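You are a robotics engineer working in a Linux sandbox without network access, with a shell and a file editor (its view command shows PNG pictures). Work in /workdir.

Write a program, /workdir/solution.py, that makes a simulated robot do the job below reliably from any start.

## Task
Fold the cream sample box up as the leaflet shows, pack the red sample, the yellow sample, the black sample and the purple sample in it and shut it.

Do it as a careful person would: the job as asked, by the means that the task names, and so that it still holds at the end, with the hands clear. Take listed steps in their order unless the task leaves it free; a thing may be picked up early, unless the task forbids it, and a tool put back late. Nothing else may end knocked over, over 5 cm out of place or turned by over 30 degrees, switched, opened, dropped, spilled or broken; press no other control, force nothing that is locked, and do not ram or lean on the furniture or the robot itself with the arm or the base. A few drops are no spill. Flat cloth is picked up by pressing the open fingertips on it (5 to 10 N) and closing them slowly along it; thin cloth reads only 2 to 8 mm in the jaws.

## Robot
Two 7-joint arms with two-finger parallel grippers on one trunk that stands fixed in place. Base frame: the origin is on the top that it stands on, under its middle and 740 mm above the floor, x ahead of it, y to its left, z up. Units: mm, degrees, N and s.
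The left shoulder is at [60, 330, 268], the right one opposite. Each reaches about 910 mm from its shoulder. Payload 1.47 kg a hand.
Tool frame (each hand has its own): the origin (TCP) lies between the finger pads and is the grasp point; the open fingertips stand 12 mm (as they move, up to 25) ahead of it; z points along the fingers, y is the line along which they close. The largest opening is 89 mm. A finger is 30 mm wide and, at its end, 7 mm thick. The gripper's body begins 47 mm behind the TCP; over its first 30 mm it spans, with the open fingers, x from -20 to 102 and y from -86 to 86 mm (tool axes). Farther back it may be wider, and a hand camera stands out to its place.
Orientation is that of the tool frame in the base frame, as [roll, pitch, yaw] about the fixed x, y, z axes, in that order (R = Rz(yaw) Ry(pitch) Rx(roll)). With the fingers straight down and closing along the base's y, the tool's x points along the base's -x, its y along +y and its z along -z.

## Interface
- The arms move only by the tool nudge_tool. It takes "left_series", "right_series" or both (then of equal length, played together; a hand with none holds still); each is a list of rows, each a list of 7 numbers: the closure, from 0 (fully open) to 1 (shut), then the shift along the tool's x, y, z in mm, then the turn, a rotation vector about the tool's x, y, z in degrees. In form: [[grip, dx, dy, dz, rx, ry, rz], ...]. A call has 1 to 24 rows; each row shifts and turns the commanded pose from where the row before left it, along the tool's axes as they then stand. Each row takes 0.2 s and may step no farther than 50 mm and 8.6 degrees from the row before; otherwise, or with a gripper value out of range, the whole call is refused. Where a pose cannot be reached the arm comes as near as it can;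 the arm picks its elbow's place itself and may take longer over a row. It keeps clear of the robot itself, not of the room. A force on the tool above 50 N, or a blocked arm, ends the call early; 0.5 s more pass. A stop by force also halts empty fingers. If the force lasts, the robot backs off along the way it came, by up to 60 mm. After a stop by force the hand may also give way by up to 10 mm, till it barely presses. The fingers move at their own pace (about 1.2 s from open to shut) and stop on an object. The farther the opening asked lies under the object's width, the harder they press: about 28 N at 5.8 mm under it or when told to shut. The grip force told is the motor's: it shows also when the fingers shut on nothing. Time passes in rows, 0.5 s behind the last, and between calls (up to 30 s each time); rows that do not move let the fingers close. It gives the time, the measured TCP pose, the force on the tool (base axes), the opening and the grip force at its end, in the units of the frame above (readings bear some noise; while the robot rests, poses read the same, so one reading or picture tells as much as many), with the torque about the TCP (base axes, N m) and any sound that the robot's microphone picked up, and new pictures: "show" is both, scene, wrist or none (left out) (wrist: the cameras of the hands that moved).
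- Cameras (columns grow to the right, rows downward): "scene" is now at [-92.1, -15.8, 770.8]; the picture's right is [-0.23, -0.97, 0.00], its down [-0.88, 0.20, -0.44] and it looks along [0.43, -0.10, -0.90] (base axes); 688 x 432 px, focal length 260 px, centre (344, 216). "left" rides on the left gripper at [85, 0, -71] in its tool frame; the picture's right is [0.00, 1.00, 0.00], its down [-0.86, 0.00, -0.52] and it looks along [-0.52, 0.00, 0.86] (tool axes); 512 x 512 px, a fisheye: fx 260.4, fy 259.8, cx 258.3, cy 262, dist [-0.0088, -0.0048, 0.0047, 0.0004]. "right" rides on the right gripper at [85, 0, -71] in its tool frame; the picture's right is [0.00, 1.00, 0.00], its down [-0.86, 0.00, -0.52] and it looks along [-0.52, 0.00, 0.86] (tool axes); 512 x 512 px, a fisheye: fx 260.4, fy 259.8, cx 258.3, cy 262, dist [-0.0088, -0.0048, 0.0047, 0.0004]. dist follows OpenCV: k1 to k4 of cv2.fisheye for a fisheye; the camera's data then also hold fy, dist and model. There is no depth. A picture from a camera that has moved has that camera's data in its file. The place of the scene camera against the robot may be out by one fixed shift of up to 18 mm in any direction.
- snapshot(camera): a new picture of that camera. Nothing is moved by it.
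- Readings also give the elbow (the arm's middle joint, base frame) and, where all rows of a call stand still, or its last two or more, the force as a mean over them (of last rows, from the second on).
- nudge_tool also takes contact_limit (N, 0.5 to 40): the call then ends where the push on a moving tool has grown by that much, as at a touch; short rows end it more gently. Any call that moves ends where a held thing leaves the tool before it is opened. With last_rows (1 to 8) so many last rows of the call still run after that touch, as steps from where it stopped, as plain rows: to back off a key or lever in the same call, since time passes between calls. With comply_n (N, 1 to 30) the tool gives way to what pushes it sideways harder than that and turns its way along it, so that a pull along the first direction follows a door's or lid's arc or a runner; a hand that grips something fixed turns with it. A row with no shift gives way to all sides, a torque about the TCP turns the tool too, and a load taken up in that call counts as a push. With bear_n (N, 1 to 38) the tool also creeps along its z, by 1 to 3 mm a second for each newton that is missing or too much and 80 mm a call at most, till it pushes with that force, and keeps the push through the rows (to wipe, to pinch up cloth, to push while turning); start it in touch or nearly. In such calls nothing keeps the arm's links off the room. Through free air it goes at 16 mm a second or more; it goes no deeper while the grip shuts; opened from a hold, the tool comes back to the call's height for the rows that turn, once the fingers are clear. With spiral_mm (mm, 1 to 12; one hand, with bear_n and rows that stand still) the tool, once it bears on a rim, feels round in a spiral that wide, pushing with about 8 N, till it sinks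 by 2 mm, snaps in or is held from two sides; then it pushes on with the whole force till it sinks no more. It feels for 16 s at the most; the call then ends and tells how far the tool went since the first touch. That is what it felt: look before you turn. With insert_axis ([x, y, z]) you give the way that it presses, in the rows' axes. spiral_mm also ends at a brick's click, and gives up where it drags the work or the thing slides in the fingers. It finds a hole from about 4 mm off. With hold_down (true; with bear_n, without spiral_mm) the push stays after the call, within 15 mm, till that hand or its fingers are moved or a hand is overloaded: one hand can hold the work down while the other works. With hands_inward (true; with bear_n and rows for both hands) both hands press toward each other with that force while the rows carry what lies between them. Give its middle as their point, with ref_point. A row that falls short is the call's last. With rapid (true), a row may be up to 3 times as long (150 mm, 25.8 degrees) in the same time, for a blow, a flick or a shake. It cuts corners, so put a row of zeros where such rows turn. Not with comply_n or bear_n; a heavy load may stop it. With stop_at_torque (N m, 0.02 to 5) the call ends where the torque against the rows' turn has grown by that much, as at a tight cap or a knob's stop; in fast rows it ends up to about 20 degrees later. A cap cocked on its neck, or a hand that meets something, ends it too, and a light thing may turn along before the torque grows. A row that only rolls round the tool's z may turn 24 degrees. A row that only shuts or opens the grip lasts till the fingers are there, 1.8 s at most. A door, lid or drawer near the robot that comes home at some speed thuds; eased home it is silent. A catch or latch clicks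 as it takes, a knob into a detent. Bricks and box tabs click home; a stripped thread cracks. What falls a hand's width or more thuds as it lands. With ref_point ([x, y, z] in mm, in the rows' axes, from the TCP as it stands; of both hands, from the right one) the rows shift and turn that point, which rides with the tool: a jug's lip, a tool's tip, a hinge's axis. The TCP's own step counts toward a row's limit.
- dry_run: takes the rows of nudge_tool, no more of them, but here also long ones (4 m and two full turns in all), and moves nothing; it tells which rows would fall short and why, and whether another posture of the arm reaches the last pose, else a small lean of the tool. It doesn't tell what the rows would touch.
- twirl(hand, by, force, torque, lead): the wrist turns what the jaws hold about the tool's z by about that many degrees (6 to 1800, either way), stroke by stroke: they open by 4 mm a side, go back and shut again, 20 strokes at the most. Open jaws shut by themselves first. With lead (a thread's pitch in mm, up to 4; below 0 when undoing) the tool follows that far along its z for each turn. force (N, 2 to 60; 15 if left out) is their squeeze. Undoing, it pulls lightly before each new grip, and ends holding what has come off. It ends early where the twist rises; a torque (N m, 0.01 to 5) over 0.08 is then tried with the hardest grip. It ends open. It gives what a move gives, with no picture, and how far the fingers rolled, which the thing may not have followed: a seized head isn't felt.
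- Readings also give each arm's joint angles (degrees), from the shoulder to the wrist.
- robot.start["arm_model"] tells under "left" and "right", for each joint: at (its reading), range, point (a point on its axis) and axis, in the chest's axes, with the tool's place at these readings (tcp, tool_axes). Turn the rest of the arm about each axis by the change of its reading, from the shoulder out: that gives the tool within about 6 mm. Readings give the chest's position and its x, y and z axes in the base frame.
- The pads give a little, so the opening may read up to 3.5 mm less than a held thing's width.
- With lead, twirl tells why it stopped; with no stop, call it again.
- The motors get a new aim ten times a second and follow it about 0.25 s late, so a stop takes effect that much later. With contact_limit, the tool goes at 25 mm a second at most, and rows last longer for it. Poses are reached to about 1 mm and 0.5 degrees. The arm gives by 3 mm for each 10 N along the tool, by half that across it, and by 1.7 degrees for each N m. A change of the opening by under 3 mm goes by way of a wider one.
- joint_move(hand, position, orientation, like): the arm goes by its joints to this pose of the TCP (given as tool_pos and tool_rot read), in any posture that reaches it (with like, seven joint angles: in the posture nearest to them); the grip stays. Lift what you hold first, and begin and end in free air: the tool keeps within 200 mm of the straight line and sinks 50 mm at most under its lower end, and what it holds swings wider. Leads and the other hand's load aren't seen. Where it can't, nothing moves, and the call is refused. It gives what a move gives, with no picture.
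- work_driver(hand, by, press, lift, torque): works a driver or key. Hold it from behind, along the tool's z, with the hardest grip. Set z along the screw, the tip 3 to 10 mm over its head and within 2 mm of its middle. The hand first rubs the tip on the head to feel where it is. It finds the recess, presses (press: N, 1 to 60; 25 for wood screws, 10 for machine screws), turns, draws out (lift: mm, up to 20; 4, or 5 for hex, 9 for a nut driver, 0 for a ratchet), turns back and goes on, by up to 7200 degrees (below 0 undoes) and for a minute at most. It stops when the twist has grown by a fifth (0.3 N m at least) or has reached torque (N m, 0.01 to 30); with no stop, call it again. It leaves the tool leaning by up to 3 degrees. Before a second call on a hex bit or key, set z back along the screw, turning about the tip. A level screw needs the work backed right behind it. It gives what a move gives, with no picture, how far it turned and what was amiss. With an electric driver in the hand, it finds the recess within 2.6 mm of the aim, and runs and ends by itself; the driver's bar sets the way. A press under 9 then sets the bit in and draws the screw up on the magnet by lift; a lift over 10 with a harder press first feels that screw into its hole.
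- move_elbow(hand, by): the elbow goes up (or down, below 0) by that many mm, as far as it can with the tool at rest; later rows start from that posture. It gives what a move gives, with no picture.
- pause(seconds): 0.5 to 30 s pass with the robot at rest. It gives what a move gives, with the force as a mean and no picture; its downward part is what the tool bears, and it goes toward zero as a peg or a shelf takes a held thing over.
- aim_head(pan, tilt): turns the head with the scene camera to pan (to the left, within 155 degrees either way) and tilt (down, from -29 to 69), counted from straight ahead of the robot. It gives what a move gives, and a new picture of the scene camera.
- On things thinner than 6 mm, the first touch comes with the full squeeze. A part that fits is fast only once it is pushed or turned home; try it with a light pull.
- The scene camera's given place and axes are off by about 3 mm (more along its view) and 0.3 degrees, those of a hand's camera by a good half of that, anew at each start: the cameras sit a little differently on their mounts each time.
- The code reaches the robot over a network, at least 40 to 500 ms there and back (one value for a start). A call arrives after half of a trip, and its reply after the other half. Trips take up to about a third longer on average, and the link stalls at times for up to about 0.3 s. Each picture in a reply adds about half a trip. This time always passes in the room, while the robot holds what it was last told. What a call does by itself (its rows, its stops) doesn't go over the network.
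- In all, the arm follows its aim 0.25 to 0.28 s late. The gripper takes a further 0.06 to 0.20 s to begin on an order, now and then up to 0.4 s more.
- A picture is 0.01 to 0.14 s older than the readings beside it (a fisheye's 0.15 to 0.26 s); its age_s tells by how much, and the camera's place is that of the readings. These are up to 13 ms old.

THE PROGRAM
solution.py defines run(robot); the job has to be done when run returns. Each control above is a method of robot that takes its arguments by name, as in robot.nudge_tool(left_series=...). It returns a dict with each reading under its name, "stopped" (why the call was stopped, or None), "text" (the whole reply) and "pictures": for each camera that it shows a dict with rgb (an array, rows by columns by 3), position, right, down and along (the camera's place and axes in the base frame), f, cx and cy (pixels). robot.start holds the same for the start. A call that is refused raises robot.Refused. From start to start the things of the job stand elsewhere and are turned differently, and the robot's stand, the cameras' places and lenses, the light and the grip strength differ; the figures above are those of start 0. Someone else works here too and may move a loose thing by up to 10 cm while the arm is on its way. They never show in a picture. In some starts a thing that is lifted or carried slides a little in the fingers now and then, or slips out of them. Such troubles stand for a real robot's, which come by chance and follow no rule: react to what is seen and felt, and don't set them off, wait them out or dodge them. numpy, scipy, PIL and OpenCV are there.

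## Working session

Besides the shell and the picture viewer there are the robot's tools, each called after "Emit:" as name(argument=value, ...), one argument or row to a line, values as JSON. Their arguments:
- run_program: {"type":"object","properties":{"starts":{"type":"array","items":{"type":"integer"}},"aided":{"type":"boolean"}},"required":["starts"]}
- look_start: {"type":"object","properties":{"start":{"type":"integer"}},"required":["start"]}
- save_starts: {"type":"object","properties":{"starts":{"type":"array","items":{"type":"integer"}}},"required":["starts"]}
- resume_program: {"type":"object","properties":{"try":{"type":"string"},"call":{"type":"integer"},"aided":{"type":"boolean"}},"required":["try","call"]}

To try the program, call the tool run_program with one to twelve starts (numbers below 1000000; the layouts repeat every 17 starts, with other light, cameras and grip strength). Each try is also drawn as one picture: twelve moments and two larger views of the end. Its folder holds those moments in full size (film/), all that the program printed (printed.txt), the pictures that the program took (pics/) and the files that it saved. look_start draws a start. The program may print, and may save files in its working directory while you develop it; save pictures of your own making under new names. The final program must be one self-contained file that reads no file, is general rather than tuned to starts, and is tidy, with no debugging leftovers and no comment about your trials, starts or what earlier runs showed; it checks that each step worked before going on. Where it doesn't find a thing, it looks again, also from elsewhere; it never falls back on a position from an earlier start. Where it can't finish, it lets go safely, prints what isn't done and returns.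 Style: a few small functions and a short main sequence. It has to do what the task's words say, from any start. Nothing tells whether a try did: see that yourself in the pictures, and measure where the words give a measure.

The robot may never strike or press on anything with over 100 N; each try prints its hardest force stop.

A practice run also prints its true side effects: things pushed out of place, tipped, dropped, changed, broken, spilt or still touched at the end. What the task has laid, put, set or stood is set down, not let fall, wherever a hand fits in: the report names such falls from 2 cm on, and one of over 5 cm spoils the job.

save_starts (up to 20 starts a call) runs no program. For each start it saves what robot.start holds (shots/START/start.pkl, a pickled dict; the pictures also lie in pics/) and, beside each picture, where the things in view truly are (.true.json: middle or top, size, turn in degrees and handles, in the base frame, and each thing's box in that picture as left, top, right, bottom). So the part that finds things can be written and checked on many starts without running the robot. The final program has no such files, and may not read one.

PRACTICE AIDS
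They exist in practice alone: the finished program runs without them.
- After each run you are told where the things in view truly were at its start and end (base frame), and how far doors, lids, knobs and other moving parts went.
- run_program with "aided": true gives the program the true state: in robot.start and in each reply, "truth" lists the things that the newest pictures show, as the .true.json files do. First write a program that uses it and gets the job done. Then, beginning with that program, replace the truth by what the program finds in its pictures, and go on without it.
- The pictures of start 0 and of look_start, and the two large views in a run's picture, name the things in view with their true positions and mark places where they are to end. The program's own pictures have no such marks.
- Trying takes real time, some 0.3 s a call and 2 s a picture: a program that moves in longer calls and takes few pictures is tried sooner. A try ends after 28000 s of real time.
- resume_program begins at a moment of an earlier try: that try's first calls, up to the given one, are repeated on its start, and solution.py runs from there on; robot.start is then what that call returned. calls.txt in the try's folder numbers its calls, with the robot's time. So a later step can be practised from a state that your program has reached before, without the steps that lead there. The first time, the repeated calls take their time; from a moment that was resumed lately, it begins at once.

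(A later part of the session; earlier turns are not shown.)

```bash
cd /workdir; cat src/d_folding.py
```

```text
# ---------------------------------------------------------------- folding

# A way gives the spots that each hand must reach, what the hands then do, and the worker if only one will do.
Way = namedtuple('Way', 'holder worker act hand', defaults=[None])
# A step's outcomes are the angles that it may leave its creases at, first those of success.
Step = namedtuple('Step', 'title ways outcomes')
SIDES = {1: 'right', -1: 'left'}


def holds(point, away, lean=0.2):
    """The spots at which a hand can hold the card down at a point while it leans away from the other hand."""
    spots = [finger((*point, 3), -Z - lean * away, camera) for camera in (away, np.cross(away, Z), np.cross(Z, away))]
    return [spot.shifted(abs(spot.tool[2, :2]) @ [15, 4] * Z) for spot in spots]


def edge_finger(name):
    """A panel's length, and the spot with the shut fingers' narrow side at (out, up) from its crease."""
    _, hinge, out, outline = PANELS[name]
    return ((outline - hinge) @ out).max(), lambda a, b: finger(hinge + a * out + b * Z, camera=out, touch=(-15, 0))


def start_edge(hand, name):
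    """Bends a flat panel up by friction on its edge, so that it stays off the table."""
    (length, at), out = edge_finger(name), PANELS[name][2]
    for _ in range(3):
        hand.go(at(length + 6, 5))
        hand.go(at(length + 4, -1), step=2)
        shift = hand.bear(at(length, -1.5), 12 * out + 3 * Z)
        hand.go(*(at(*(length + shift @ out) * cs(a) + [0, shift[2] - 1.5]) for a in range(3, 40, 3)), step=6)
        lifted = np.linalg.norm(hand.force()) > 1.5
        hand.go(at(length + 4, 0.6 * length), step=12)
        if lifted:
            return
    raise Trouble('the edge slips off the fingers')


def fold_up(job, holder, worker, hold, name, over):
    """Folds a panel up from the table, and beyond upright, since it springs back."""
    holder.press(hold, 28)
    job.look(worker)
    length, at = edge_finger(name)
    if job.folds.get(name, 0) < 20:
        start_edge(worker, name)

    def under(a, clear=1.5):
        return at(*(length - np.interp(a, [0, 30, 70], [5, 6, 12])) * cs(a) + clear * cs(a - 90))

    worker.go(at(length + 4, 0.6 * length), at(length + 4, 0), step=20)
    worker.go(*map(under, (3, 6, 10, 15, 21, 28, 36, 45, 55, 66, 78, *range(90, over, 12))), under(over, 0.5), step=8)
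    job.wait(1)
    worker.insist(under(over, 0.5))
    job.wait(3.5)
    worker.go(*(under(a, 3) for a in np.linspace(over, 0.6 * over - 15, 5)[1:]), at(0.8 * length, length + 20), step=20)


def folding_up(title, name, over, success, point, away):
    length, at = edge_finger(name)
    return Step(title, [Way([hold], [at(length + 10, 0), at(12 - length, 12)],
                            partial(fold_up, hold=hold, name=name, over=over))
                        for hold in holds(point, away)], [success, {name: 35}, {name: 0}])


def ear_finger(side, end, camera, angle):
    """The spot at which the shut fingers have swung an ear in by this angle."""
    c, s = cs(angle)
    normal = np.array([side * c, end * s, 0])
    point = [side * (86.5 - 38 * s), end * (63.2 + 38 * c), 13] + normal * (abs(normal) @ [8, 15, 0] + 1.5)
    return finger(point, -Z - 0.2 * side * X, camera)


def swing_ear(job, holder, worker, hold, at, over, righting):
    holder.press(hold, 16)
    job.look(worker)
    worker.go(at(-65).shifted(45 * Z), at(-65), step=25)
    worker.go(*map(at, np.linspace(-65, over, 16)[1:]), step=14)
    job.wait(4)
    worker.go(*map(at, np.linspace(over, 60, 5)[1:]), at(60).shifted(50 * Z), *righting[:2], step=25)
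    worker.go(*righting[1:3], step=6)
    job.wait(3)
    worker.go(righting[1], step=6)


def folding_ear(side, end):
    """An ear's step. Swinging it in bends the side out, so the fingers end by pushing that upright."""
    (name, over), ways = (('front ear', side), 155) if end < 0 else (('back ear', side), 151), []
    for camera in (Y, -Y):
        at = partial(ear_finger, side, end, camera)
        righting = [finger((side * x, 25 * end, z), -Z - 0.2 * side * X, camera)
                    for x, z in ((112, 63), (112, 35), (91.5, 35))]
        ways += [Way([hold], [at(-65), at(20), at(110)], partial(swing_ear, hold=hold, at=at, over=over, righting=righting))
                 for hold in holds((-45 * side, -28 * end), -side * X)]
    return Step(f'{SIDES[side]} {name[0]}', ways, [{name: angle} for angle in (90, -20)])


def front_pad(camera, x, point, tilt, gap, pad=1):
    """The spot with the end of the outer pad (or with pad -1 the inner one) at (out, up) from the front crease."""
    return finger((x, -66.5 - point[0], 1.5 + point[1]), (0, *cs(tilt - 90)), camera, gap, (0, pad * camera[0] * gap / 2))


def start_inner_wall(hand, at):
    """Bends the inner wall up by its edge with the outer pad, while the inner one keeps the wall top down."""
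    arc = ((4, 0.5, 0.5), (8, 1, -2.5), (14, 1.5, -3), (20, 2, -2), (28, 2, 0), (36, 2, 2), (45, 2, 4), (55, 1.5, 6), (65, 1, 7))
    hand.go(at((103, 60), 2, 50), at((103, 14), 2, 50), step=20)
    hand.go(at((103, 2), 2, 50), at((103, -1.5), 4, 50), step=6)
    _, inward, up = hand.bear(at((94.5, -1), 4, 50), 4 * Z - 9.5 * Y)
    for part in (arc[:3], arc[3:6], arc[6:]):
        hand.go(*(at((48.5, up - 0.8) + (46 - inward - depth) * cs(a), tilt, 50) for a, depth, tilt in part), step=9)
    lifted = np.linalg.norm(hand.force()) > 1.5
    hand.go(at((80, 42), 7, 50), at((100, 30), 7, 50), step=20)
    if not lifted:
        raise Trouble('the edge slips off the fingers')


def raise_front(job, hand, at):
    """Stands the inner wall up between the open fingers, grips it, and draws the front wall up by it."""
    hand.go(at((100, 30), 7, 50), at((102, 1), 7, 50), step=15)
    hand.go(*(at(point, 7, 50) for point in ((95, 1), (90, 2), (86.5, 10), (82, 17))), step=6)
    hand.go(*(at(point, 7, 50) for point in ((77, 22), (70, 26), (64, 27.5), (56.5, 26.5))), step=10)
    hand.go(at((53, 22), 4, 25), *[at((51, 22), 0, 0)] * 3, step=10)
    hand.holding = True
    if hand.reading('finger_gap') < 0.8:
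        raise Trouble('the inner wall is not between the fingers')
    hand.go(*(at(45 * cs(a) + 6.8 * cs(20 + a * 5 / 6) + 19 * cs(90 + tilt) - [1.5 * cs(a)[0], 0], -tilt, 0)
              for a, tilt in zip(np.linspace(8, 92, 9), np.linspace(0, 12, 9))), step=10)
    job.wait(2)
    hand.holding = False
    hand.go(at((30, 75), 0, 40), at((50, 80), 7, 50), at((50, 115), 7, 50), step=15)


def roll_front(hand, at, bend):
    """Rolls the inner wall, now bent by this angle, over and down with the inner pad, and nips the double wall."""
    def on_inner(wall, top, inner, along, clear):
        return 45 * cs(wall) + 6.8 * cs(wall + top) + along * cs(wall + inner) + clear * cs(wall + inner - 90)

    def closing(inner, along, tilt):
        point = on_inner(88, 42, inner, along, 1.5)
        return at(point, tilt, (3.1 - point[0]) / cs(tilt)[0], -1)

    stations = [(45, 15, bend, 36, 12), (45, 15, bend, 36, 5), (65, 20, bend + 10, 36, 5), (85, 25, bend + 20, 37, 5)]
    hand.go(at((62, 110), 15, 50, -1), at(on_inner(*stations[0]), 15, 50, -1), step=20)
    hand.go(*(at(on_inner(*station), 15, 50, -1) for station in stations), step=8)
    stations = [(78, 40, 15), (90, 40, 15), (105, 40, 12), (120, 39, 9), (135, 39, 6), (148, 39, 3)]
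    hand.go(*(closing(*station) for station in stations if station[0] > bend + 20), step=6)
    hand.go(*(at((3.1, up), 0, gap) for up, gap in ((12, 28), (7.5, 27), (6.5, 23), (6.5, 18), (6.5, 13))), step=2)
    hand.open_to(3)


def latch_front(job, presser, pincher, top):
    """Presses the double wall down while the other hand nips it, till the tabs click into their slots."""
    presser.go(presser.here().at_height(95), top.shifted(14 * Z), step=30)
    for loose, firm in ((9, 5.5), (9, 3), (11, 7)):
        pincher.open_to(loose)
        presser.press(top, 30)
        if not job.clicked:
            pincher.open_to(firm)
            presser.go(presser.here().shifted(2 * Z), step=0.6)
        if job.clicked:
            return


def fold_front(job, holder, worker, hold, top, camera, x):
    """Makes the double front wall. Unless it has latched, it springs back far enough to be seen."""
    holder.press(hold, 28)
    job.look(worker)
    job.clicked = False
    if not job.folds.get('front wall'):
        start_inner_wall(worker, partial(front_pad, camera, 0))
        raise_front(job, worker, partial(front_pad, camera, 0))
    bend = max(72 if job.rolled else 40, job.folds.get('wall top', 0) + job.folds.get('inner wall', 0))
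    job.rolled = True
    with suppress(Trouble):
        roll_front(worker, partial(front_pad, camera, x), bend)
        latch_front(job, holder, worker, top)
    holder.go(holder.here().shifted(-75 * holder.here().tool[:3, 2]), step=15)
    worker.open_to(80)


def folding_front():
    ways = []
    for camera, side in ((X, 1), (X, -1), (-X, 1), (-X, -1)):
        for outlook in (Y, -side * X):
            hold = next(spot for spot in holds((0, 44), Y, 0.45) if spot.tool[:3, 0] @ outlook > 0.5)
            top = next(spot for spot in holds((-68 * side, -60), -side * X, 0.45)
                       if spot.tool[:3, 0] @ outlook > 0.5).shifted(48 * Z)
            ways.append(Way([hold, top], [front_pad(camera, 0, (103, 0), 4, 50), front_pad(camera, 60 * side, (3, 8), 0, 13)],
                            partial(fold_front, hold=hold, top=top, camera=camera, x=60 * side)))
    outcomes = ((89, 87, 93), (50, 30, 72), (50, 8, 71), (47, 5, 27), (0, 3, 20), (0, 0, 0))
    return Step('front wall', ways, [dict(zip(FRONT, angles)) for angles in outcomes])


def wing_finger(side, angle, gap=0, back=0):
    """The spot that grips a wing of the lid when the back wall is raised by this angle."""
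    slant = 50 + 0.82 * angle
    point = [66.5, 1.5] + (112 - angle / 50) * cs(angle) + 18 * cs(angle + 90) + back * cs(slant)
    return finger((82.3 * side, *point), (0, *-cs(slant)), (0, *cs(slant - 90)), gap)


def raise_back(job, holder, worker, hold, at):
    holder.press(hold, 18)
    job.look(worker)
    worker.go(at(0, 28, 70), at(0, 28), step=20)
    if worker.open_to(0, holding=True) < 0.5:
        raise Trouble('the wing is not between the fingers')
    worker.go(*map(at, np.linspace(0, 91, 14)[1:]), step=18)
    job.wait(3)
    worker.go(at(80), at(68), at(58), at(48), step=25)
    worker.open_to(28)
    worker.go(at(48, 28, 60), step=20)


def folding_back():
    fingers = {side: partial(wing_finger, side) for side in (1, -1)}
    return Step('back wall', [Way([hold], [at(0, 28, 70), at(0), at(45), at(91)], partial(raise_back, hold=hold, at=at))
                              for side, at in fingers.items() for hold in holds((-30 * side, -16), -side * X, 0.25)],
                [{'back wall': angle} for angle in (42, 15, 0)])


def folding_stages():
    """The leaflet's steps; those of one stage may come in any order."""
    return [[folding_up(f'{SIDES[s]} side', ('side', s), 151, {('side', s): 88, ('front ear', s): -20, ('back ear', s): -20},
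                        (-40 * s, 0), -s * X) for s in SIDES],
            [folding_ear(s, -1) for s in SIDES],
            [folding_front()],
            [folding_ear(s, 1) for s in SIDES],
            [folding_up('lid flap', 'flap', 101, {'flap': 58}, (0, 148), -Y)]
            + [folding_up(f'{SIDES[s]} lid wing', ('wing', s), 155, {('wing', s): 90}, (-35 * s, 185), -s * X) for s in SIDES],
            [folding_back()]]


def front_finger(point, lean):
    return finger((0, *point), (0, *cs(lean - 90)), -Y, touch=(-15, 0))


def lid_finger(wall, lid, along, lean, below=0):
    """The spot with the shut fingers on the lid's outside, for these slopes of the back wall and the lid."""
    point = [66.5, 1.5 - below] + 45.1 * cs(wall) + along * cs(lid) + 1.5 * cs(lid - 90)
    return finger((0, *point), (0, *cs(-lean - 90)), Y, touch=(-15, 0))


def shut_lid(job, front, back):
    """One hand backs the box and then tucks the flap in; the other swings the lid over and presses it down."""
    def on_lid(slope, below=5):
        return lid_finger(90, slope, 20, 180 - slope, below)

    def on_flap(slope, flap, depth):
        return front_finger([66.5, 46.5] + 122.5 * cs(slope) + 20 * cs(slope + flap)
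                            + (1.5 - depth) * cs(slope + flap - 90), 12)

    front.go(front_finger((-78, 70), 28), front_finger((-74, 25), 28), step=25)
    front.go(front_finger((-68.5, 25), 28), step=4)
    back.go(lid_finger(33, 31, 124, 0, -60), lid_finger(33, 31, 124, 0, 18), step=30)
    back.go(*(lid_finger(wall, lid, 124, 0, 18) for wall, lid in ((42, 44), (50, 55), (60, 70), (68, 85))),
            *(lid_finger(*s) for s in ((70, 92, 60, 5), (80, 110, 60, 5), (88, 125, 50, 10), (90, 138, 35, 18), (90, 148, 25, 24))),
            step=10)
    back.go(on_lid(154, 0), on_lid(154), step=2.5)
    front.go(front_finger((-95, 40), 28), front_finger((-95, 90), 20), on_flap(154, 58, -14), step=20)
    front.go(on_flap(155, 58, 0), step=6)
    for slope, flap, depth in ((156, 72, 1), (157, 87, 2), (158, 100, 3), (162, 98, 3), (165, 96, 3), (167, 94, 3)):
        job.move({front: [on_flap(slope, flap, depth)], back: [on_lid(slope)]}, step=3)
    front.go(on_flap(167, 95, -10).shifted(3 * Z), step=4)
    back.go(*map(on_lid, np.linspace(167, 183, 9)[1:]), step=2)
    press = holds((0, -38), -Y, 0.4)[0].shifted(45 * Z)
    front.go(front.here().shifted(45 * Z), press.shifted(40 * Z), press.shifted(20 * Z), step=15)
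    front.bear(press, 12 * Z)
    job.wait(4)
    ajar = front.here().tool[2, 3] - press.tool[2, 3]
    job.move({back: [on_lid(180, -25)], front: [press.shifted(20 * Z)]}, step=4)
    if ajar > 3:
        raise Trouble('the lid does not go down')


def shutting():
    way = Way([front_finger((-80, 25), 28), front_finger((-55, 60), 12)],
              [lid_finger(33, 31, 124, 0, 18), lid_finger(90, 154, 20, 26), lid_finger(90, 183, 20, -3)], shut_lid)
    return Step('lid', [way], [dict(zip(('back wall', 'lid', 'flap'), angles))
                               for angles in ((88, 93, 86), (88, 70, 70), (50, 50, 60), (45, 25, 58), (42, 0, 58))])
```

```bash
cd /workdir; cat src/f_planning.py src/g_job.py
```

```text
# ---------------------------------------------------------------- finding room to work

PITCH = np.array([15.0, 15.0, 10.0])    # of the places that are tried for the box: x, y, yaw


def apart(a, b):
    return np.linalg.norm(a[..., :2] - b, axis=-1)


def hand_room(hand, spot, frames, ground=None):
    """How many mm a hand has to spare at a spot, for each of the box's frames, and its arm seen from above."""
    tools = frames @ spot.tool
    wrist, roll = hand.posture(tools)
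    reach, tip = np.linalg.norm(wrist, axis=1), tools[:, :3, 3] + 24 * tools[:, :3, 2]
    camera, other = (tools @ [80, 0, -70, 1])[:, :2], hand.shoulder * [1, -1]
    arm = hand.shoulder + wrist[:, None] * np.array([[0.55], [0.7], [0.85], [1]])
    rooms = [reach - 255, 650 - reach, 3 * (155 - abs(roll)),
             apart(tip, 0) - 115, apart(camera, 0) - 85, apart(arm, 0).min(1) - 110,
             3 * (apart(arm[:, 3], other) - 180), apart(camera, other) - 150, apart(arm[:, 3], other + HOME) - 160]
    if ground:
        rooms += [3 * (heading(wrist) * -hand.side + 25), at_points(ground.airy, arm[:, 2:]).min(1) - 85]
        if tip[0, 2] < 35:
            rooms.append(at_points(ground.clear, tip) - 25)
        if tip[0, 2] < 8:
            rooms.append(at_points(ground.inside, tip) - 25)
    if hand.mishaps:
        failed = sum(apart(tools[..., 3], tool[:2, 3]) + 100 * apart(tools[..., 0], tool[:2, 0]) < 60 for tool in hand.mishaps)
        rooms.append(np.where(failed, 27 - 24 * failed, np.inf))
    return np.min(rooms, axis=0), arm


def options(job, step, frames):
    """Each way to do a step with each choice of hands, and the room that it has."""
    for way in step.ways:
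        for holder, worker in (job.hands, job.hands[::-1]):
            if way.hand in (None, worker):
                held = [hand_room(holder, spot, frames, job.ground) for spot in way.holder]
                worked = [hand_room(worker, spot, frames, job.ground) for spot in way.worker]
                between = [apart(a[:, None], b[:, :, None]).min((1, 2)) - 120 for _, a in held for _, b in worked]
                first = {hand: spots[0] for hand, spots in ((holder, way.holder), (worker, way.worker)) if spots}
                yield np.min([room for room, _ in held + worked] + between, axis=0), way, first


def box_room(job, frames):
    """How far the box keeps from other things, from the robot's feet and from falling off the table."""
    def laid(points):
        return frames[:, None, :2, 3] + np.einsum('nij,pj->npi', frames[:, :2, :2], points[:, :2])

    rim = job.rim()
    rooms = [at_points(job.ground.clear, laid(rim[rim[:, 2] < 35])).min(1) - 10,
             at_points(job.ground.inside, laid(np.array([[0, 0], [0, 70]]))).min(1) - 45]
    if rim[:, 2].max() > 15:
        standing = laid(rim[rim[:, 2] > 15][::2])
        rooms += [apart(standing, (x, y)).min(1) - radius for x, y, radius in FEET]
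    return np.min(rooms, axis=0)


def worth(job, stages, frames):
    """The room for the next step at each place, and a score that also counts the steps that could follow there."""
    steps = [step for stage in stages for step in stage][:len(stages[0]) + 3]
    rooms = np.array([np.max([room for room, *_ in options(job, step, frames)], axis=0) for step in steps])
    rooms[:len(stages[0])] = -np.sort(-rooms[:len(stages[0])], axis=0)
    return rooms[0], 4 * np.minimum(rooms[0], 20) + np.clip(np.minimum.accumulate(rooms)[1:], -10, 20).sum(0) / 2


def efforts(costs, start, turning):
    """The least cost of going from the start to each cell of the grid."""
    lengths = np.linalg.norm(np.indices((3, 3, 3 if turning else 1)).T - [1, 1, int(turning)], axis=3).T
    effort = np.full(costs.shape, np.inf)
    effort[start] = 0
    for _ in range(45):
        nearest = ndimage.grey_erosion(effort, structure=-lengths, mode='wrap')
        effort = np.minimum(effort, nearest + costs)
    return effort, lengths


def route(effort, lengths, cell):
    """The cells from the start to this one, as steps of the grid."""
    steps = []
    while effort[tuple(cell)] > 0:
        around = np.array(list(np.ndindex(lengths.shape))) - np.array(lengths.shape) // 2
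        around = around[lengths.ravel() > 0]
        totals = effort[tuple(((cell + around) % effort.shape).T)] + np.linalg.norm(around, axis=1)
        steps.append(around[np.argmin(totals)])
        cell = (cell + steps[-1]) % effort.shape
    return -np.cumsum(np.reshape(steps[::-1], (-1, 3)), axis=0)


def sliding_grips(job, hand):
    """The spots at which a hand can take the box along: on a standing side, or else pressing on the flat card."""
    cameras = [-Y] if job.folds.get('back wall') else [Y, -Y]
    sides = [finger((87 * s, 0, 22), camera=camera, gap=30)
             for s in (1, -1) for camera in cameras if job.folds.get(('side', s), 0) > 70]
    outward = unit([*job.place[:2] - hand.shoulder, 0]) @ job.frame[:3, :3]
    return sides or [spot for y in (0, 110) for spot in holds((0, y), outward, 0.25)]


def better_place(job, stages):
    """The best place for the steps ahead that one hand can slide the box to: its room, the hand, its grip, the way."""
    turning = any(job.folds.get(('side', s), 0) > 70 for s in SIDES)
    start = np.append(np.clip(np.round((job.place[:2] - [30, -330]) / PITCH[:2]), 1, [30, 43]).astype(int), 0)
    shape = (32, 45, 36 if turning else 1)
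    places = job.place + PITCH * (np.array(list(np.ndindex(shape))) - start)
    frames, here = placed(places), np.ravel_multi_index(start, shape)
    clear = box_room(job, frames)
    usable = np.flatnonzero(clear >= min(clear[here], 0) - 4)
    rooms, scores = np.full((2, len(places)), -np.inf)
    rooms[usable], scores[usable] = worth(job, stages, frames[usable])
    best = (-np.inf, -np.inf, None, None, [])
    for hand in job.hands:
        for grip in sliding_grips(job, hand):
            if hand_room(hand, grip, frames[[here]], job.ground)[0] < -20:
                continue
            costs, room = np.full(len(places), np.inf), hand_room(hand, grip, frames[usable], job.ground)[0]
            costs[usable] = np.where(room < -20, np.inf, np.maximum(8 - np.minimum(room, clear[usable]), 0) / 4)
            costs = costs.reshape(shape)
            costs[[0, -1]] = costs[:, [0, -1]] = np.inf
            effort, lengths = efforts(costs, tuple(start), turning)
            totals = scores + 2 * np.minimum(clear, 5) - 0.4 * effort.ravel()
            k = np.argmax(totals)
            if totals[k] > best[0]:
                way = route(effort, lengths, np.array(np.unravel_index(k, shape)))
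                best = totals[k], rooms[k], hand, grip, job.place + PITCH * way
    return best[1:]


def drag(hand, spots):
    """Takes a flat thing along by pressing on it. Each pull begins slowly, or the fingers dig in."""
    with suppress(Trouble):
        for k in range(0, len(spots), 3):
            steps = hand.here().spread(spots[k:k + 3], 1)
            hand.go(hand.here(), hand.here(), *steps[:7], *steps[11:-1:5], steps[-1], bear_n=8, contact_limit=25)


def slide_box(job, hand, grip, path):
    """Takes the box along a path of places. Flat card lags behind the fingers, so it goes a short way at a time."""
    if not job.hover({hand: grip}):
        return
    flat = grip.grip == 1
    path = ndimage.uniform_filter1d(np.vstack([job.place, path, path[-1]]), 3, axis=0, mode='nearest')[1:10 if flat else None]
    spots = [job.local(grip.within(frame)) for frame in placed(path + 0.2 * flat * (path - job.place))]
    hand.go(grip.shifted(30 * Z))
    hand.go(grip, step=8)
    if flat:
        drag(hand, spots)
    elif hand.open_to(0, holding=True) > 0.5:
        hand.go(*(Spot(spot.shifted(1.5 * Z).tool, 1.0) for spot in spots), step=15)
    else:
        raise Trouble('the side is not between the fingers')
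    job.place = path[np.argmin([np.linalg.norm(hand.here().row_to(spot)[1:]) for spot in spots])]
    job.let_go()
    job.look(hand)


# ---------------------------------------------------------------- the job

class Job(Arms):
    """What is known of the box, the samples and the table, and how it is found out."""

    def __init__(self, robot):
        super().__init__(robot)
        self.folds, self.samples, self.offsets, self.tints, self.hovered = {}, {}, {}, {}, {}
        self.done, self.board, self.ground, self.rolled = set(), None, None, False
        self.to_do = ['finding the box and the samples', 'folding', 'packing', 'shutting']

    def rim(self):
        """Points along the box's edges, as it is now folded."""
        frames = panel_frames(np.zeros(3), self.folds)
        return np.vstack([carry(frames[name], np.vstack([panel[3], RIMS[name][0][3::7]]))
                          for name, panel in PANELS.items() if name != 'base'])

    def unpacked(self):
        return [colour for colour in SLOTS if f'{colour} sample' not in self.done]

    def ceiling(self):
        return max(self.rim()[:, 2].max() + 85, 135)

    def view(self, name):
        cam = self.robot.snapshot(camera=name)['pictures'][name]
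        return View(name, corrected(cam, self.offsets.get(name, np.zeros(6))), self.tints.get(name))

    def tour(self, middle):
        """Pictures of the table around a point from both hands, and of what lies beside the arms."""
        for hand in self.hands:
            towards = heading(middle - hand.shoulder)
            spots = [finger((*middle, self.ceiling() + up), camera=(*cs(towards + roll), 0), gap=87)
                     for roll, up in ((115 * hand.side, 75), (0, 15), (-115 * hand.side, 75))]
            spots.append(finger((430, 380 * hand.side, 310), (-0.2, 0.35 * hand.side, -1), (*cs(-30 * hand.side), 0), 87))
            for spot in spots:
                hand.jump(self.local(spot))
                yield self.view(hand.name)
            hand.jump(hand.home())

    def survey(self):
        """Finds the box, the samples and the free table, and trims the cameras on the flat blank."""
        for hand in self.hands:
            hand.face_front()
        self.jump({})
        scene = self.view('scene')
        self.place = search_box([scene], self.place, self.folds, 300, range(0, 360, 6))
        views = [scene, *self.tour(np.clip(self.place[:2], [260, -90], [400, 90]))]
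        self.place = search_box(views, self.place, self.folds, 300, range(0, 360, 6))
        fit = fit_box(views, self.place, self.folds, mounts=[] if self.offsets else list(MOUNT_DOUBT))
        if not is_box(views, fit):
            raise Lost('the box is not to be seen')
        self.place = fit.place
        if fit.offsets:
            self.offsets = fit.offsets
            self.tints = {name: np.median([v.table_tint for v in views if v.name == name], axis=0) for name in fit.offsets}
            views = [View(v.name, corrected(v.cam, fit.offsets[v.name]), self.tints[v.name]) for v in views]
        for colour in self.unpacked():
            self.samples[colour] = sight_sample(views, colour)
            if self.samples[colour] is None:
                raise Lost(f'the {colour} sample is not to be seen')
        if self.board is None:
            self.board = np.median(list(self.samples.values()), axis=0)
        self.ground = Ground(views[1:], outlines(self.place, self.folds), self.board)

    def locate(self, views):
        """Finds the box anew in these pictures, and tells how far it has moved. A single one needs good grounds."""
        near = fit_box(views, self.place, self.folds, reaches=(3, 3, 2, 2))
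        far = fit_box(views, search_box(views, self.place, self.folds, 120, range(-32, 33, 4)), self.folds)
        fit = far if far.support > near.support * (1.05 if len(views) > 1 else 1.6) else near
        if not is_box(views, fit):
            raise Lost('the box is not to be seen')
        moved, self.place = np.linalg.norm((fit.place - self.place) * [1, 1, 2]), fit.place
        return moved

    def look(self, *hands):
        return self.locate([self.view(hand.name) for hand in hands])

    def find_sample(self, hand, colour):
        """Finds a sample anew, and tells how far it has moved."""
        before = self.samples[colour]
        foot = sight_sample([self.view(hand.name)], colour, before)
        if foot is None:
            raise Lost(f'the {colour} sample is not where it was')
        self.samples[colour] = foot
        return np.linalg.norm((foot - before)[:2])

    def measure(self, hands, outcomes):
        """Looks which of these outcomes the creases show; of near equals, it is the first."""
        def fit(outcome):
            folds = self.folds | outcome
            place = search_box(views, self.place, folds, 24, range(-9, 10, 3))
            return sum(view.matches(place, folds, 3).max() for view in views) + 200 * (outcome is outcomes[0])

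        views = [self.view(hand.name) for hand in hands]
        seen = max(outcomes, key=fit)
        self.folds |= seen
        self.locate(views)
        return seen

    def hover(self, spots):
        """Brings hands above their spots, and tells whether the box is still there."""
        self.hovered = {hand: self.frame @ spot.tool for hand, spot in spots.items()}
        self.jump({hand: spot.at_height(self.ceiling()) for hand, spot in spots.items()})
        return self.look(*spots) < 20

    def let_go(self):
        """Sets down a sample that is held, frees the fingers and takes the hands up."""
        for hand in self.hands:
            gap = hand.reading('finger_gap')
            if hand.holding and gap > 30:
                hand.touch(hand.here().at_height(20))
            if hand.holding or 0.5 < gap < 20:
                hand.open_to(gap + 22)
        low = [hand for hand in self.hands if hand.tool()[2, 3] < self.ceiling() - 5]
        self.move({hand: [hand.here().at_height(self.ceiling())] for hand in low}, step=25)


def remaining(job):
    """The stages that are not yet done."""
    stages = [*folding_stages(), *([packing(job, colour)] for colour in job.unpacked()), [shutting()]]
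    stages = [[step for step in stage if step.title not in job.done] for stage in stages]
    return [stage for stage in stages if stage]


def make_room(job, stages):
    """Slides the box till the hands have room for a step of the next stage; gives that step, its way and first spots."""
    for slides_left in range(5, -1, -1):
        room, way, first, step = max(((*option, step) for step in stages[0] for option in options(job, step, job.frame[None])),
                                     key=lambda choice: choice[0][0])
        if room[0] >= 0 or not slides_left:
            break
        better, hand, grip, path = better_place(job, stages)
        if better < room[0] + 5 or not len(path):
            break
        slide_box(job, hand, grip, path)
    if room[0] < -45:
        raise Trouble(f'the hands have no room for the {step.title}')
    return step, way, first


def attempt(job, stages):
    """One try at the next step."""
    step, way, first = make_room(job, stages)
    if not job.hover(first):
        return
    outcomes = step.outcomes[1:]
    try:
        way.act(job, *first)
        outcomes = step.outcomes
    finally:
        job.let_go()
        seen = outcomes and job.measure(first, outcomes)
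    if seen and seen is not step.outcomes[0]:
        raise Trouble(f'the {step.title} has not stayed folded')
    job.done.add(step.title)


def work(job):
    """Goes through the steps; one that goes wrong is tried again, after a new survey if something is lost."""
    tries, lost = Counter(), True
    while tries[len(job.to_do)] < 7:
        tries[len(job.to_do)] += 1
        try:
            if lost:
                job.survey()
            lost, stages = False, remaining(job)
            job.to_do = [step.title for stage in stages for step in stage]
            if not stages:
                return
            attempt(job, stages)
        except (Trouble, job.robot.Refused) as trouble:
            print('Setback:', trouble)
            lost |= isinstance(trouble, Lost)
            while job.hovered and not lost:
                hand, tool = job.hovered.popitem()
                hand.mishaps.append(tool)
            with suppress(Trouble):
                job.let_go()


def run(robot):
    job = Job(robot)
    work(job)
    with suppress(Trouble, robot.Refused):
        job.jump({})
    print(f'Not done: {", ".join(job.to_do)}.' if job.to_do else 'The box is folded, packed and shut.')
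```

```bash
cd /workdir; cat src/a_geometry.py src/b_vision.py src/e_packing.py
```

```text
"""Folds the cream sample box, packs the four samples in it and shuts it.

Lengths are mm and angles degrees. The box frame lies under the middle of the base panel,
with x to the right, y toward the lid and z up.
"""
import re
from collections import Counter, namedtuple
from contextlib import suppress
from functools import partial

import cv2
import numpy as np
from scipy import ndimage
from scipy.spatial.transform import Rotation

X, Y, Z = np.eye(3)


# ---------------------------------------------------------------- geometry

def unit(v):
    return np.asarray(v, float) / np.linalg.norm(v)


def cs(angle):
    return np.array([np.cos(np.radians(angle)), np.sin(np.radians(angle))])


def wrap(angle):
    return (angle + 180) % 360 - 180


def pose(rotation, position):
    m = np.eye(4)
    m[:3, :3], m[:3, 3] = rotation, position
    return m


def turn(axis, angle):
    return cv2.Rodrigues(np.radians(angle) * np.asarray(axis, float))[0]


def placed(place):
    """The frame of a place (x, y, yaw) on the table, or of each of many."""
    x, y, yaw = np.moveaxis(place, -1, 0)
    (c, s), o = cs(yaw), 0 * x
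    return np.moveaxis([[c, -s, o, x], [s, c, o, y], [o, o, o + 1, o], [o, o, o, o + 1]], (0, 1), (-2, -1))


def carry(m, points):
    return np.asarray(points) @ m[:3, :3].T + m[:3, 3]


def heading(v):
    return np.degrees(np.arctan2(v[..., 1], v[..., 0]))


def axes(along, across):
    z = unit(along)
    x = unit(across - z * np.dot(across, z))
    return np.column_stack([x, np.cross(z, x), z])


def project(cam, points):
    x, y, z = ((points - cam['position']) @ np.array([cam['right'], cam['down'], cam['along']]).T).T
    if cam.get('model') == 'fisheye':
        r = np.hypot(x, y) + 1e-9
        a = np.minimum(np.arctan2(r, z), 1.5)
        scale = a * np.polyval([*cam['dist'][::-1], 1], a * a) / r
    else:
        scale = 1 / np.maximum(z, 1e-3)
    return np.column_stack([cam['cx'] + cam['f'] * x * scale, cam['cy'] + cam.get('fy', cam['f']) * y * scale])


def corrected(cam, offset):
    """A camera's data after a shift and a turn along its own axes."""
    own = np.column_stack([cam['right'], cam['down'], cam['along']])
    right, down, along = (own @ turn(offset[3:], 1)).T
    return {**cam, 'position': cam['position'] + own @ offset[:3], 'right': right, 'down': down, 'along': along}


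def shadow(eye, points, height=0.0):
    """Where the rays from the eye through the points meet a level plane."""
    rays = points - eye
    return (eye + rays * ((height - eye[2]) / np.minimum(rays[..., 2:], -1e-3)))[..., :2]


# ---------------------------------------------------------------- the blank

def both_halves(half):
    return half + [(-x, y) for x, y in half[::-1]]


def blank():
    """name: (parent, point on the hinge, direction away from the hinge, outline), lying flat."""
    panels = {
        'base': (None, (0, 0), Y, both_halves([(87.5, -66.5), (87.5, 66.5)])),
        'front wall': ('base', (0, -66.5), -Y, both_halves([(87.7, -111.5), (87.7, -66.5)])),
        'wall top': ('front wall', (0, -111.5), -Y, both_halves([(83, -118.3), (83, -111.5)])),
        'inner wall': ('wall top', (0, -118.3), -Y, both_halves([(81, -163), (83.7, -118.3)])),
        'back wall': ('base', (0, 66.5), Y, both_halves([(87, 66.5), (87, 111.6)])),
        'lid': ('back wall', (0, 111.6), Y, both_halves([(82, 111.6), (82, 234.1)])),
        'flap': ('lid', (0, 234.1), Y, both_halves([(77, 234.1), (66, 271.6)])),
    }
    for s in (1, -1):
        for name, parent, hinge, out, outline in (
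                ('side', 'base', (86.5, 0), s * X, [(86.5, -64), (131.3, -64), (131.3, 64), (86.5, 64)]),
                ('front ear', ('side', s), (110, -63.2), -Y,
                 [(89, -122.2), (119.5, -122.2), (129.7, -102), (129.7, -63.2), (89, -63.2)]),
                ('back ear', ('side', s), (110, 63.2), Y,
                 [(89, 63.2), (129.7, 63.2), (129.7, 97), (119.5, 115.8), (89, 115.8)]),
                ('wing', 'lid', (82, 188), s * X,
                 [(82, 117.5), (94, 121.5), (106, 134.5), (119.2, 158.5), (119.2, 214), (82, 228.3)])):
            panels[name, s] = (parent, (s * hinge[0], hinge[1]), out, [(s * x, y) for x, y in outline][::s])
    return {name: (parent, np.array([*hinge, 1.5]), out, np.array([(x, y, 1.5) for x, y in outline]))
            for name, (parent, hinge, out, outline) in panels.items()}


PANELS = blank()
FRONT = ('front wall', 'wall top', 'inner wall')


def panel_frames(place, folds):
    frames = {None: placed(place)}
    for name, (parent, hinge, out, _) in PANELS.items():
        r = turn((out[1], -out[0], 0), folds.get(name, 0))
        frames[name] = frames[parent] @ pose(r, hinge - r @ hinge)
    return frames


def outlines(place, folds):
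    frames = panel_frames(place, folds)
    return [carry(frames[name], panel[3]) for name, panel in PANELS.items()]


def rim_marks(outline):
    """Evenly spread points on an outline, with the direction of the edge at each."""
    marks = []
    for a, b in zip(outline, np.roll(outline, -1, 0)):
        n = int(np.linalg.norm(b - a) / 6)
        marks += [(a + (b - a) * k / n, unit(b - a)) for k in range(1, n)]
    return np.array(marks).transpose(1, 0, 2)


RIMS = {name: rim_marks(panel[3]) for name, panel in PANELS.items()}


# ---------------------------------------------------------------- seeing

CARD_TINT = np.array([0.215, -0.05])    # log(R/G), log(B/G) of the card less those of the table
MOUNT_DOUBT = {'scene': [10, 10, 10, 0.3, 0.3, 0.3], 'left': [2, 2, 3, 0.2, 0.2, 0.2], 'right': [2, 2, 3, 0.2, 0.2, 0.2]}
FEET = [(0, 0, 60), (-80, 0, 60), (60, 330, 65), (60, -330, 65)]    # the camera post and the arms: x, y, radius
CELL, MAP_CORNER, MAP_SHAPE = 3.0, np.array([-250.0, -750.0]), (500, 350)
MAP_POINTS = np.pad(MAP_CORNER + CELL * np.indices(MAP_SHAPE)[::-1].reshape(2, -1).T, ((0, 0), (0, 1)))
Fit = namedtuple('Fit', 'place folds offsets support')


def sample(image, pixels):
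    pixels = pixels.astype(np.float32)
    return cv2.remap(image, pixels[..., 0], pixels[..., 1], cv2.INTER_LINEAR)


def table_tint(tint, usable):
    """The table's tint in a picture: the common green that has the card's tint beside it."""
    counts, edges, _ = np.histogram2d(*tint[usable].T, bins=np.arange(-0.6, 0.4, 0.01))
    counts = cv2.GaussianBlur(counts, (0, 0), 1)
    beside = np.roll(counts, tuple(-np.round(CARD_TINT / 0.01).astype(int)), (0, 1))
    return edges[list(np.unravel_index(np.argmax(counts * (beside + 1)), counts.shape))] + 0.005


class View:
    """One picture, sorted into card, table and the rest."""

    def __init__(self, name, cam, table=None):
        self.name, self.cam, self.eye = name, cam, np.asarray(cam['position'], float)
        rgb = cam['rgb'].astype(np.float32)
        logs = np.log(cv2.GaussianBlur(rgb, (0, 0), 0.9) + 1)
        light = logs[..., 1]
        tint, usable = logs[..., [0, 2]] - logs[..., [1]], (light > 2.6) & (rgb.max(2) < 253)
        self.table_tint = table_tint(tint, usable) if table is None else table
        self.tint = tint - self.table_tint.astype(np.float32)
        self.grey = cv2.GaussianBlur(rgb[..., 0] - 0.7 * float(np.exp(self.table_tint[0])) * rgb[..., 1], (0, 0), 0.7)
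        table = usable & (np.linalg.norm(self.tint, axis=2) < 0.06)
        self.light = light - (np.median(light[table]) if table.any() else 4.4)
        card = usable & (np.linalg.norm((self.tint - CARD_TINT + [0, 0.025]) / [0.065, 0.085], axis=2) < 1) & (self.light > -0.7)
        self.card, self.table = card.astype(np.float32), table.astype(np.float32)
        self.map_pixels = project(cam, MAP_POINTS).reshape(*MAP_SHAPE, 2)
        self.evidence = sample(self.card - self.table, self.map_pixels)

    def stencil(self, shapes, corner, size):
        """The shapes as this picture would show them on the table: 1 within, -1 close around."""
        within = np.zeros((size, size), np.uint8)
        for shape in shapes:
            cells = (shadow(self.eye, shape) - corner) / CELL
            cv2.fillConvexPoly(within, np.round(16 * np.clip(cells, -999, 999)).astype(np.int32), 1, shift=4)
        return 2 * within.astype(np.float32) - cv2.dilate(within, np.ones((13, 13), np.uint8))

    def matches(self, place, folds, reach):
        """How well the box fits when shifted from the place by each number of cells within reach."""
        half, pad = 120, 120 + reach
        col, row = np.round((place[:2] - MAP_CORNER) / CELL).astype(int)
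        stencil = self.stencil(outlines(place, folds), MAP_CORNER + CELL * np.array([col - half, row - half]), 2 * half + 1)
        window = cv2.getRectSubPix(self.evidence, (2 * pad + 1,) * 2, (float(col), float(row)))
        return cv2.matchTemplate(window, stencil, cv2.TM_CCORR)

    def rim(self, frames):
        """Per panel, the rim marks of its near face that have no card behind or before them."""
        shapes = [shadow(self.eye, carry(frames[name], p[3])).astype(np.float32) for name, p in PANELS.items()]
        found = {}
        for name, (points, tangents) in RIMS.items():
            m = frames[name]
            facing = unit(self.eye - carry(m, points.mean(0))) @ m[:3, 2]
            if abs(facing) < 0.2:
                continue
            points = points + 1.5 * np.sign(facing) * Z
            beyond = shadow(self.eye, carry(m, points + np.cross(tangents, Z) * 5 / abs(facing)))
            free = np.ones(len(points), bool)
            for shape in shapes:
                to, edge = beyond[:, None] - shape, np.roll(shape, -1, 0) - shape
                side = edge[:, 0] * to[..., 1] - edge[:, 1] * to[..., 0]
                free &= (side.min(1) < 0) & (side.max(1) > 0)
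            found[name] = points[free], tangents[free]
        return found

    def edges(self, pixels, normals, reach):
        """How far along each normal the card ends, or nan where no such edge shows."""
        steps = np.arange(-reach - 6, reach + 6.1, 0.5)
        lines = pixels[:, None] + normals[:, None] * steps[:, None]
        grey, card, light = (sample(image, lines) for image in (self.grey, self.card, self.light))
        at = lambda a, k: a[:, 12 + k:len(steps) - 12 + k]
        drop = (at(grey, -2) - at(grey, 2)) / (at(grey, -6) + 5)
        gate = (at(card, -6) > 0.5) & (at(card, 10) < 0.5) & (at(light, 10) > -0.75) & (drop > 0.1)
        best = np.argmax(drop * gate * np.exp(-(at(steps[None], 0) / (1.5 * reach)) ** 2), 1)
        rows, k = np.arange(len(best)), np.clip(best, 1, drop.shape[1] - 2)
        a, b, c = drop[rows, k - 1], drop[rows, k], drop[rows, k + 1]
        fine = np.clip((a - c) / np.minimum(2 * (a - 2 * b + c), -1e-6), -1, 1)
        return np.where(gate[rows, best], steps[12 + k] + 0.5 * fine, np.nan)


def search_box(views, place, folds, reach, turns):
    """The best fit and rough place of the box within reach (mm) and these turns; of near equals, the expected one."""
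    cells = int(reach / CELL)
    best = (1.1 * sum(view.matches(place, folds, 0)[0, 0] for view in views), tuple(place))
    for by in turns:
        trial = place + by * Z
        scores = sum(view.matches(trial, folds, cells) for view in views)
        row, col = np.unravel_index(np.argmax(scores), scores.shape)
        best = max(best, (scores.max(), tuple(trial + CELL * np.array([col - cells, row - cells, 0]))))
    return np.array(best[1])


def edge_misses(view, states, reach):
    """How far (px) the seen edges lie from those of the first state, and how far the other states move these."""
    rim = view.rim(states[0][0])

    def pixels(frames, offsets, ahead=0, out=0):
        marks = [carry(frames[name], p + ahead * t + out * np.cross(t, Z)) for name, (p, t) in rim.items()]
        return project(corrected(view.cam, offsets.get(view.name, np.zeros(6))), np.vstack(marks))

    here = pixels(*states[0])
    normals = (pixels(*states[0], ahead=1) - here)[:, ::-1] * [1, -1]
    normals *= np.sign(((pixels(*states[0], out=1) - here) * normals).sum(1))[:, None]
    normals /= np.linalg.norm(normals, axis=1)[:, None] + 1e-9
    rows = np.column_stack([view.edges(here, normals, reach)]
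                           + [((pixels(*state) - here) * normals).sum(1) for state in states[1:]])
    return rows[np.isfinite(rows[:, 0])]


def fit_box(views, place, folds, reaches=(10, 6, 3, 2, 2), mounts=()):
    """Refines the place, the bent creases and the named cameras' offsets on the card's edges.

    The edges are sought within fewer and fewer pixels. Support counts the marks that end on an edge."""
    guess = np.concatenate([place, list(folds.values()), np.zeros(6 * len(mounts))])
    creases = [4 if name not in FRONT else 1 if folds['front wall'] > 80 else 12 for name in folds]
    doubt = np.concatenate([reaches[0] ** 1.5 * np.array([1, 1, 0.4]), creases, *(MOUNT_DOUBT[name] for name in mounts)])

    def parts(s):
        return s[:3], dict(zip(folds, s[3:])), dict(zip(mounts, s[3 + len(folds):].reshape(-1, 6)))

    state = guess
    for reach in reaches:
        trials = [parts(state + step) for step in np.vstack([0 * state, 0.1 * np.eye(len(state))])]
        states = [(panel_frames(p, f), offsets) for p, f, offsets in trials]
        rows = np.vstack([edge_misses(view, states, reach) for view in views])
        misses, slopes, step = rows[:, 0], 10 * rows[:, 1:], 0 * state
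        for _ in range(5):
            trust = 1 / (1 + ((misses - slopes @ step) / max(1.2, reach / 3)) ** 2)
            weighted = 0.3 * trust * slopes.T
            step = np.linalg.solve(weighted @ slopes + np.diag(doubt ** -2.0), weighted @ misses + (guess - state) / doubt ** 2)
        state = state + step
    return Fit(*parts(state), trust.sum())


def is_box(views, fit):
    """Whether a fit has edges to rest on, and more table than card close around it."""
    shapes = outlines(fit.place, fit.folds)
    around = [view.evidence[view.stencil(shapes, MAP_CORNER, MAP_SHAPE[0])[:, :MAP_SHAPE[1]] < 0] for view in views]
    return fit.support > 20 and (np.hstack(around) > 0.5).sum() < 0.65 * (np.hstack(around) < -0.5).sum()


class Ground:
    """The table top as the hand cameras saw it: where it ends, and where other things stand; all but the board may be tall."""

    def __init__(self, views, shapes, board):
        table = sum(cv2.morphologyEx(view.evidence, cv2.MORPH_CLOSE, np.ones((5, 5))) < -0.5 for view in views) > 0
        own = np.zeros(MAP_SHAPE, np.uint8)
        for shape in shapes:
            cv2.fillConvexPoly(own, np.round((shape[:, :2] - MAP_CORNER) / CELL).astype(np.int32), 1)
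        own = ndimage.binary_dilation(own, iterations=5)
        for x, y, radius in FEET:
            for middle in ([x, y, 0], [x - 80, 1.15 * y, 0]):    # a foot, and the table that it hides
                own |= np.linalg.norm(MAP_POINTS - middle, axis=1).reshape(MAP_SHAPE) < radius + 35
        free = ndimage.binary_propagation(own, mask=own | table)
        seen = cv2.findNonZero(np.uint8(ndimage.binary_opening(free & table, iterations=5)))
        top = cv2.fillConvexPoly(np.zeros(MAP_SHAPE, np.uint8), cv2.convexHull(seen), 1) > 0
        things = ndimage.binary_opening(top & ~free, iterations=4)
        tall = things & (np.linalg.norm(MAP_POINTS - board, axis=1) > 150).reshape(MAP_SHAPE)
        self.inside, self.clear, self.airy = (
            CELL * (ndimage.distance_transform_edt(area) - ndimage.distance_transform_edt(~area)) for area in (top, ~things, ~tall))


def at_points(plan, points):
    """The values of a map at the points."""
    cells = np.clip(np.round((points[..., :2] - MAP_CORNER) / CELL), 0, np.subtract(MAP_SHAPE[::-1], 1)).astype(int)
    return plan[cells[..., 1], cells[..., 0]]


# ---------------------------------------------------------------- packing

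SLOTS = {'red': (-35, 28), 'yellow': (35, 28), 'black': (-35, -24), 'purple': (35, -24)}    # the samples' places in the box
BOARD, FLOOR = 8, 3    # the heights of the sample board and of the box's floor


def sample_fit(view, colour):
    """For each cell of the map, how well a picture shows the sample there, and how well on the board."""
    red, blue, light = view.tint[..., 0], view.tint[..., 1], view.light
    glaze = {'red': (red > 0.65) & (abs(blue) < 0.3),
             'yellow': (blue < -0.55) & (abs(red - 0.4) < 0.2),
             'purple': (blue > 0.28) & (red > 0.33),
             'black': (light < -0.8) & (abs(red - 0.22) < 0.18) & (abs(blue) < 0.2)}[colour]
    wood = (abs(red - 0.4) < 0.08) & (abs(blue + 0.3) < 0.17)
    pixels = project(view.cam, MAP_POINTS + 24 * Z).reshape(*MAP_SHAPE, 2)
    radius = CELL * np.hypot(*np.indices((27, 27)) - 13)

    def share(mask, inner, outer):
        ring = np.float32((radius >= inner) & (radius <= outer))
        return cv2.filter2D(sample(np.float32(mask), pixels), -1, ring / ring.sum())

    fit = np.maximum(share(glaze, 8, 20) - 2 * share(glaze, 25, 34) - 0.2, 0)
    fit *= share(wood + view.card + view.table > 0, 25, 39) > 0.45
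    return fit.ravel(), (fit * share(wood, 25, 39)).ravel()


def sight_sample(views, colour, near=None):
    """The place of a sample's foot, or None."""
    fit, on_board = np.sum([sample_fit(view, colour) for view in views], axis=0)
    if near is not None:
        fit *= np.linalg.norm(MAP_POINTS - near, axis=1) < 130
    k = np.argmax(fit + 3 * on_board * (fit > 0))
    if fit[k] > 0.15:
        return MAP_POINTS[k] + (BOARD if on_board[k] > 0.3 * fit[k] else FLOOR) * Z


def round_sample(foot, lean, yaw, gap):
    """The spot with the fingers on either side of a sample."""
    r = turn(Z, yaw) @ turn(X, lean)
    return finger(foot + (3 + 15 * abs(r[2, 1])) * Z, r @ -Z, r @ -Y, gap)


def clear_over(job, spot):
    """The spot, raised so that the hand and a sample in it pass over the other samples and the box."""
    rim = job.rim()
    away = np.linalg.norm(rim[:, :2] - (spot.tool[:2, 3] + 20 * spot.tool[:2, 2]), axis=1)
    return spot.shifted(max((rim[:, 2] + 8 - np.interp(away, [55, 85, 130, 160], [0, 55, 55, 200])).max(), 38) * Z)


def pack(job, hand, colour, lean, yaw):
    """Carries a sample to its slot, low over the table, and sets it down there."""
    def grasp():
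        return job.local(round_sample(job.samples[colour], lean, yaw, 64))

    try:
        hand.jump(grasp().at_height(job.ceiling()))
    except job.robot.Refused:
        hand.go(*hand.swing(hand.here(), grasp()))
    hand.go(clear_over(job, grasp()).shifted(30 * Z), step=25)
    if job.find_sample(hand, colour) > 25:
        raise Trouble('the sample has moved')
    hand.go(grasp().shifted(30 * Z), step=20)
    hand.go(grasp(), step=10)
    if hand.open_to(37, holding=True) < 38:
        raise Trouble('the sample is not between the fingers')
    start = Spot(grasp().shifted(-job.samples[colour][2] * Z).tool, hand.aim.grip)
    end = Spot(round_sample(np.array([*SLOTS[colour], 0]), lean, 0, 64).tool, hand.aim.grip)
    hand.go(*(clear_over(job, spot) for spot in hand.swing(start, end)), step=25)
    job.look(hand)
    hand.go(clear_over(job, end), end.shifted(12 * Z), step=15)
    if hand.reading('finger_gap') < 38:
        raise Trouble('the sample has slipped out')
    hand.touch(end.shifted((FLOOR - 1) * Z))
    hand.open_to(58)
    job.samples[colour] = carry(job.frame, [*SLOTS[colour], FLOOR])
    hand.go(clear_over(job, hand.here()).shifted(30 * Z), step=20)
    if job.find_sample(hand, colour) > 12:
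        raise Trouble('the sample is not in its slot')


def packing(job, colour):
    """The step that packs a sample, by the grasps that have most room where it now stands."""
    foot, grasps = job.samples[colour], []
    walls = carry(job.frame, job.rim())
    walls = walls[walls[:, 2] > 15, :2]
    for hand in job.hands:
        for lean in (0, -20, 20):
            yaws = job.place[2] + np.arange(0, 360, 15)
            frames, spot = placed(np.array([(*foot[:2], yaw) for yaw in yaws])), round_sample(BOARD * Z, lean, 0, 64)
            rooms = hand_room(hand, spot, frames)[0]
            for side in (36, -36):
                tips = frames[:, None, :2, 3] + side * frames[:, None, :2, 0]
                rooms = np.minimum(rooms, 5 * (np.linalg.norm(tips - walls, axis=2).min(1, initial=99) - 14))
            best = np.argmax(rooms)
            grasps.append((rooms[best] - abs(lean) / 2, hand, lean, yaws[best]))
    enough = min(max(room for room, *_ in grasps) - 5, 0)
    ways = [Way([], [round_sample(np.array([*SLOTS[colour], FLOOR]), lean, 0, 64)],
                partial(pack, colour=colour, lean=lean, yaw=yaw), hand)
            for room, hand, lean, yaw in grasps if room >= enough]
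    return Step(f'{colour} sample', ways, [])
```

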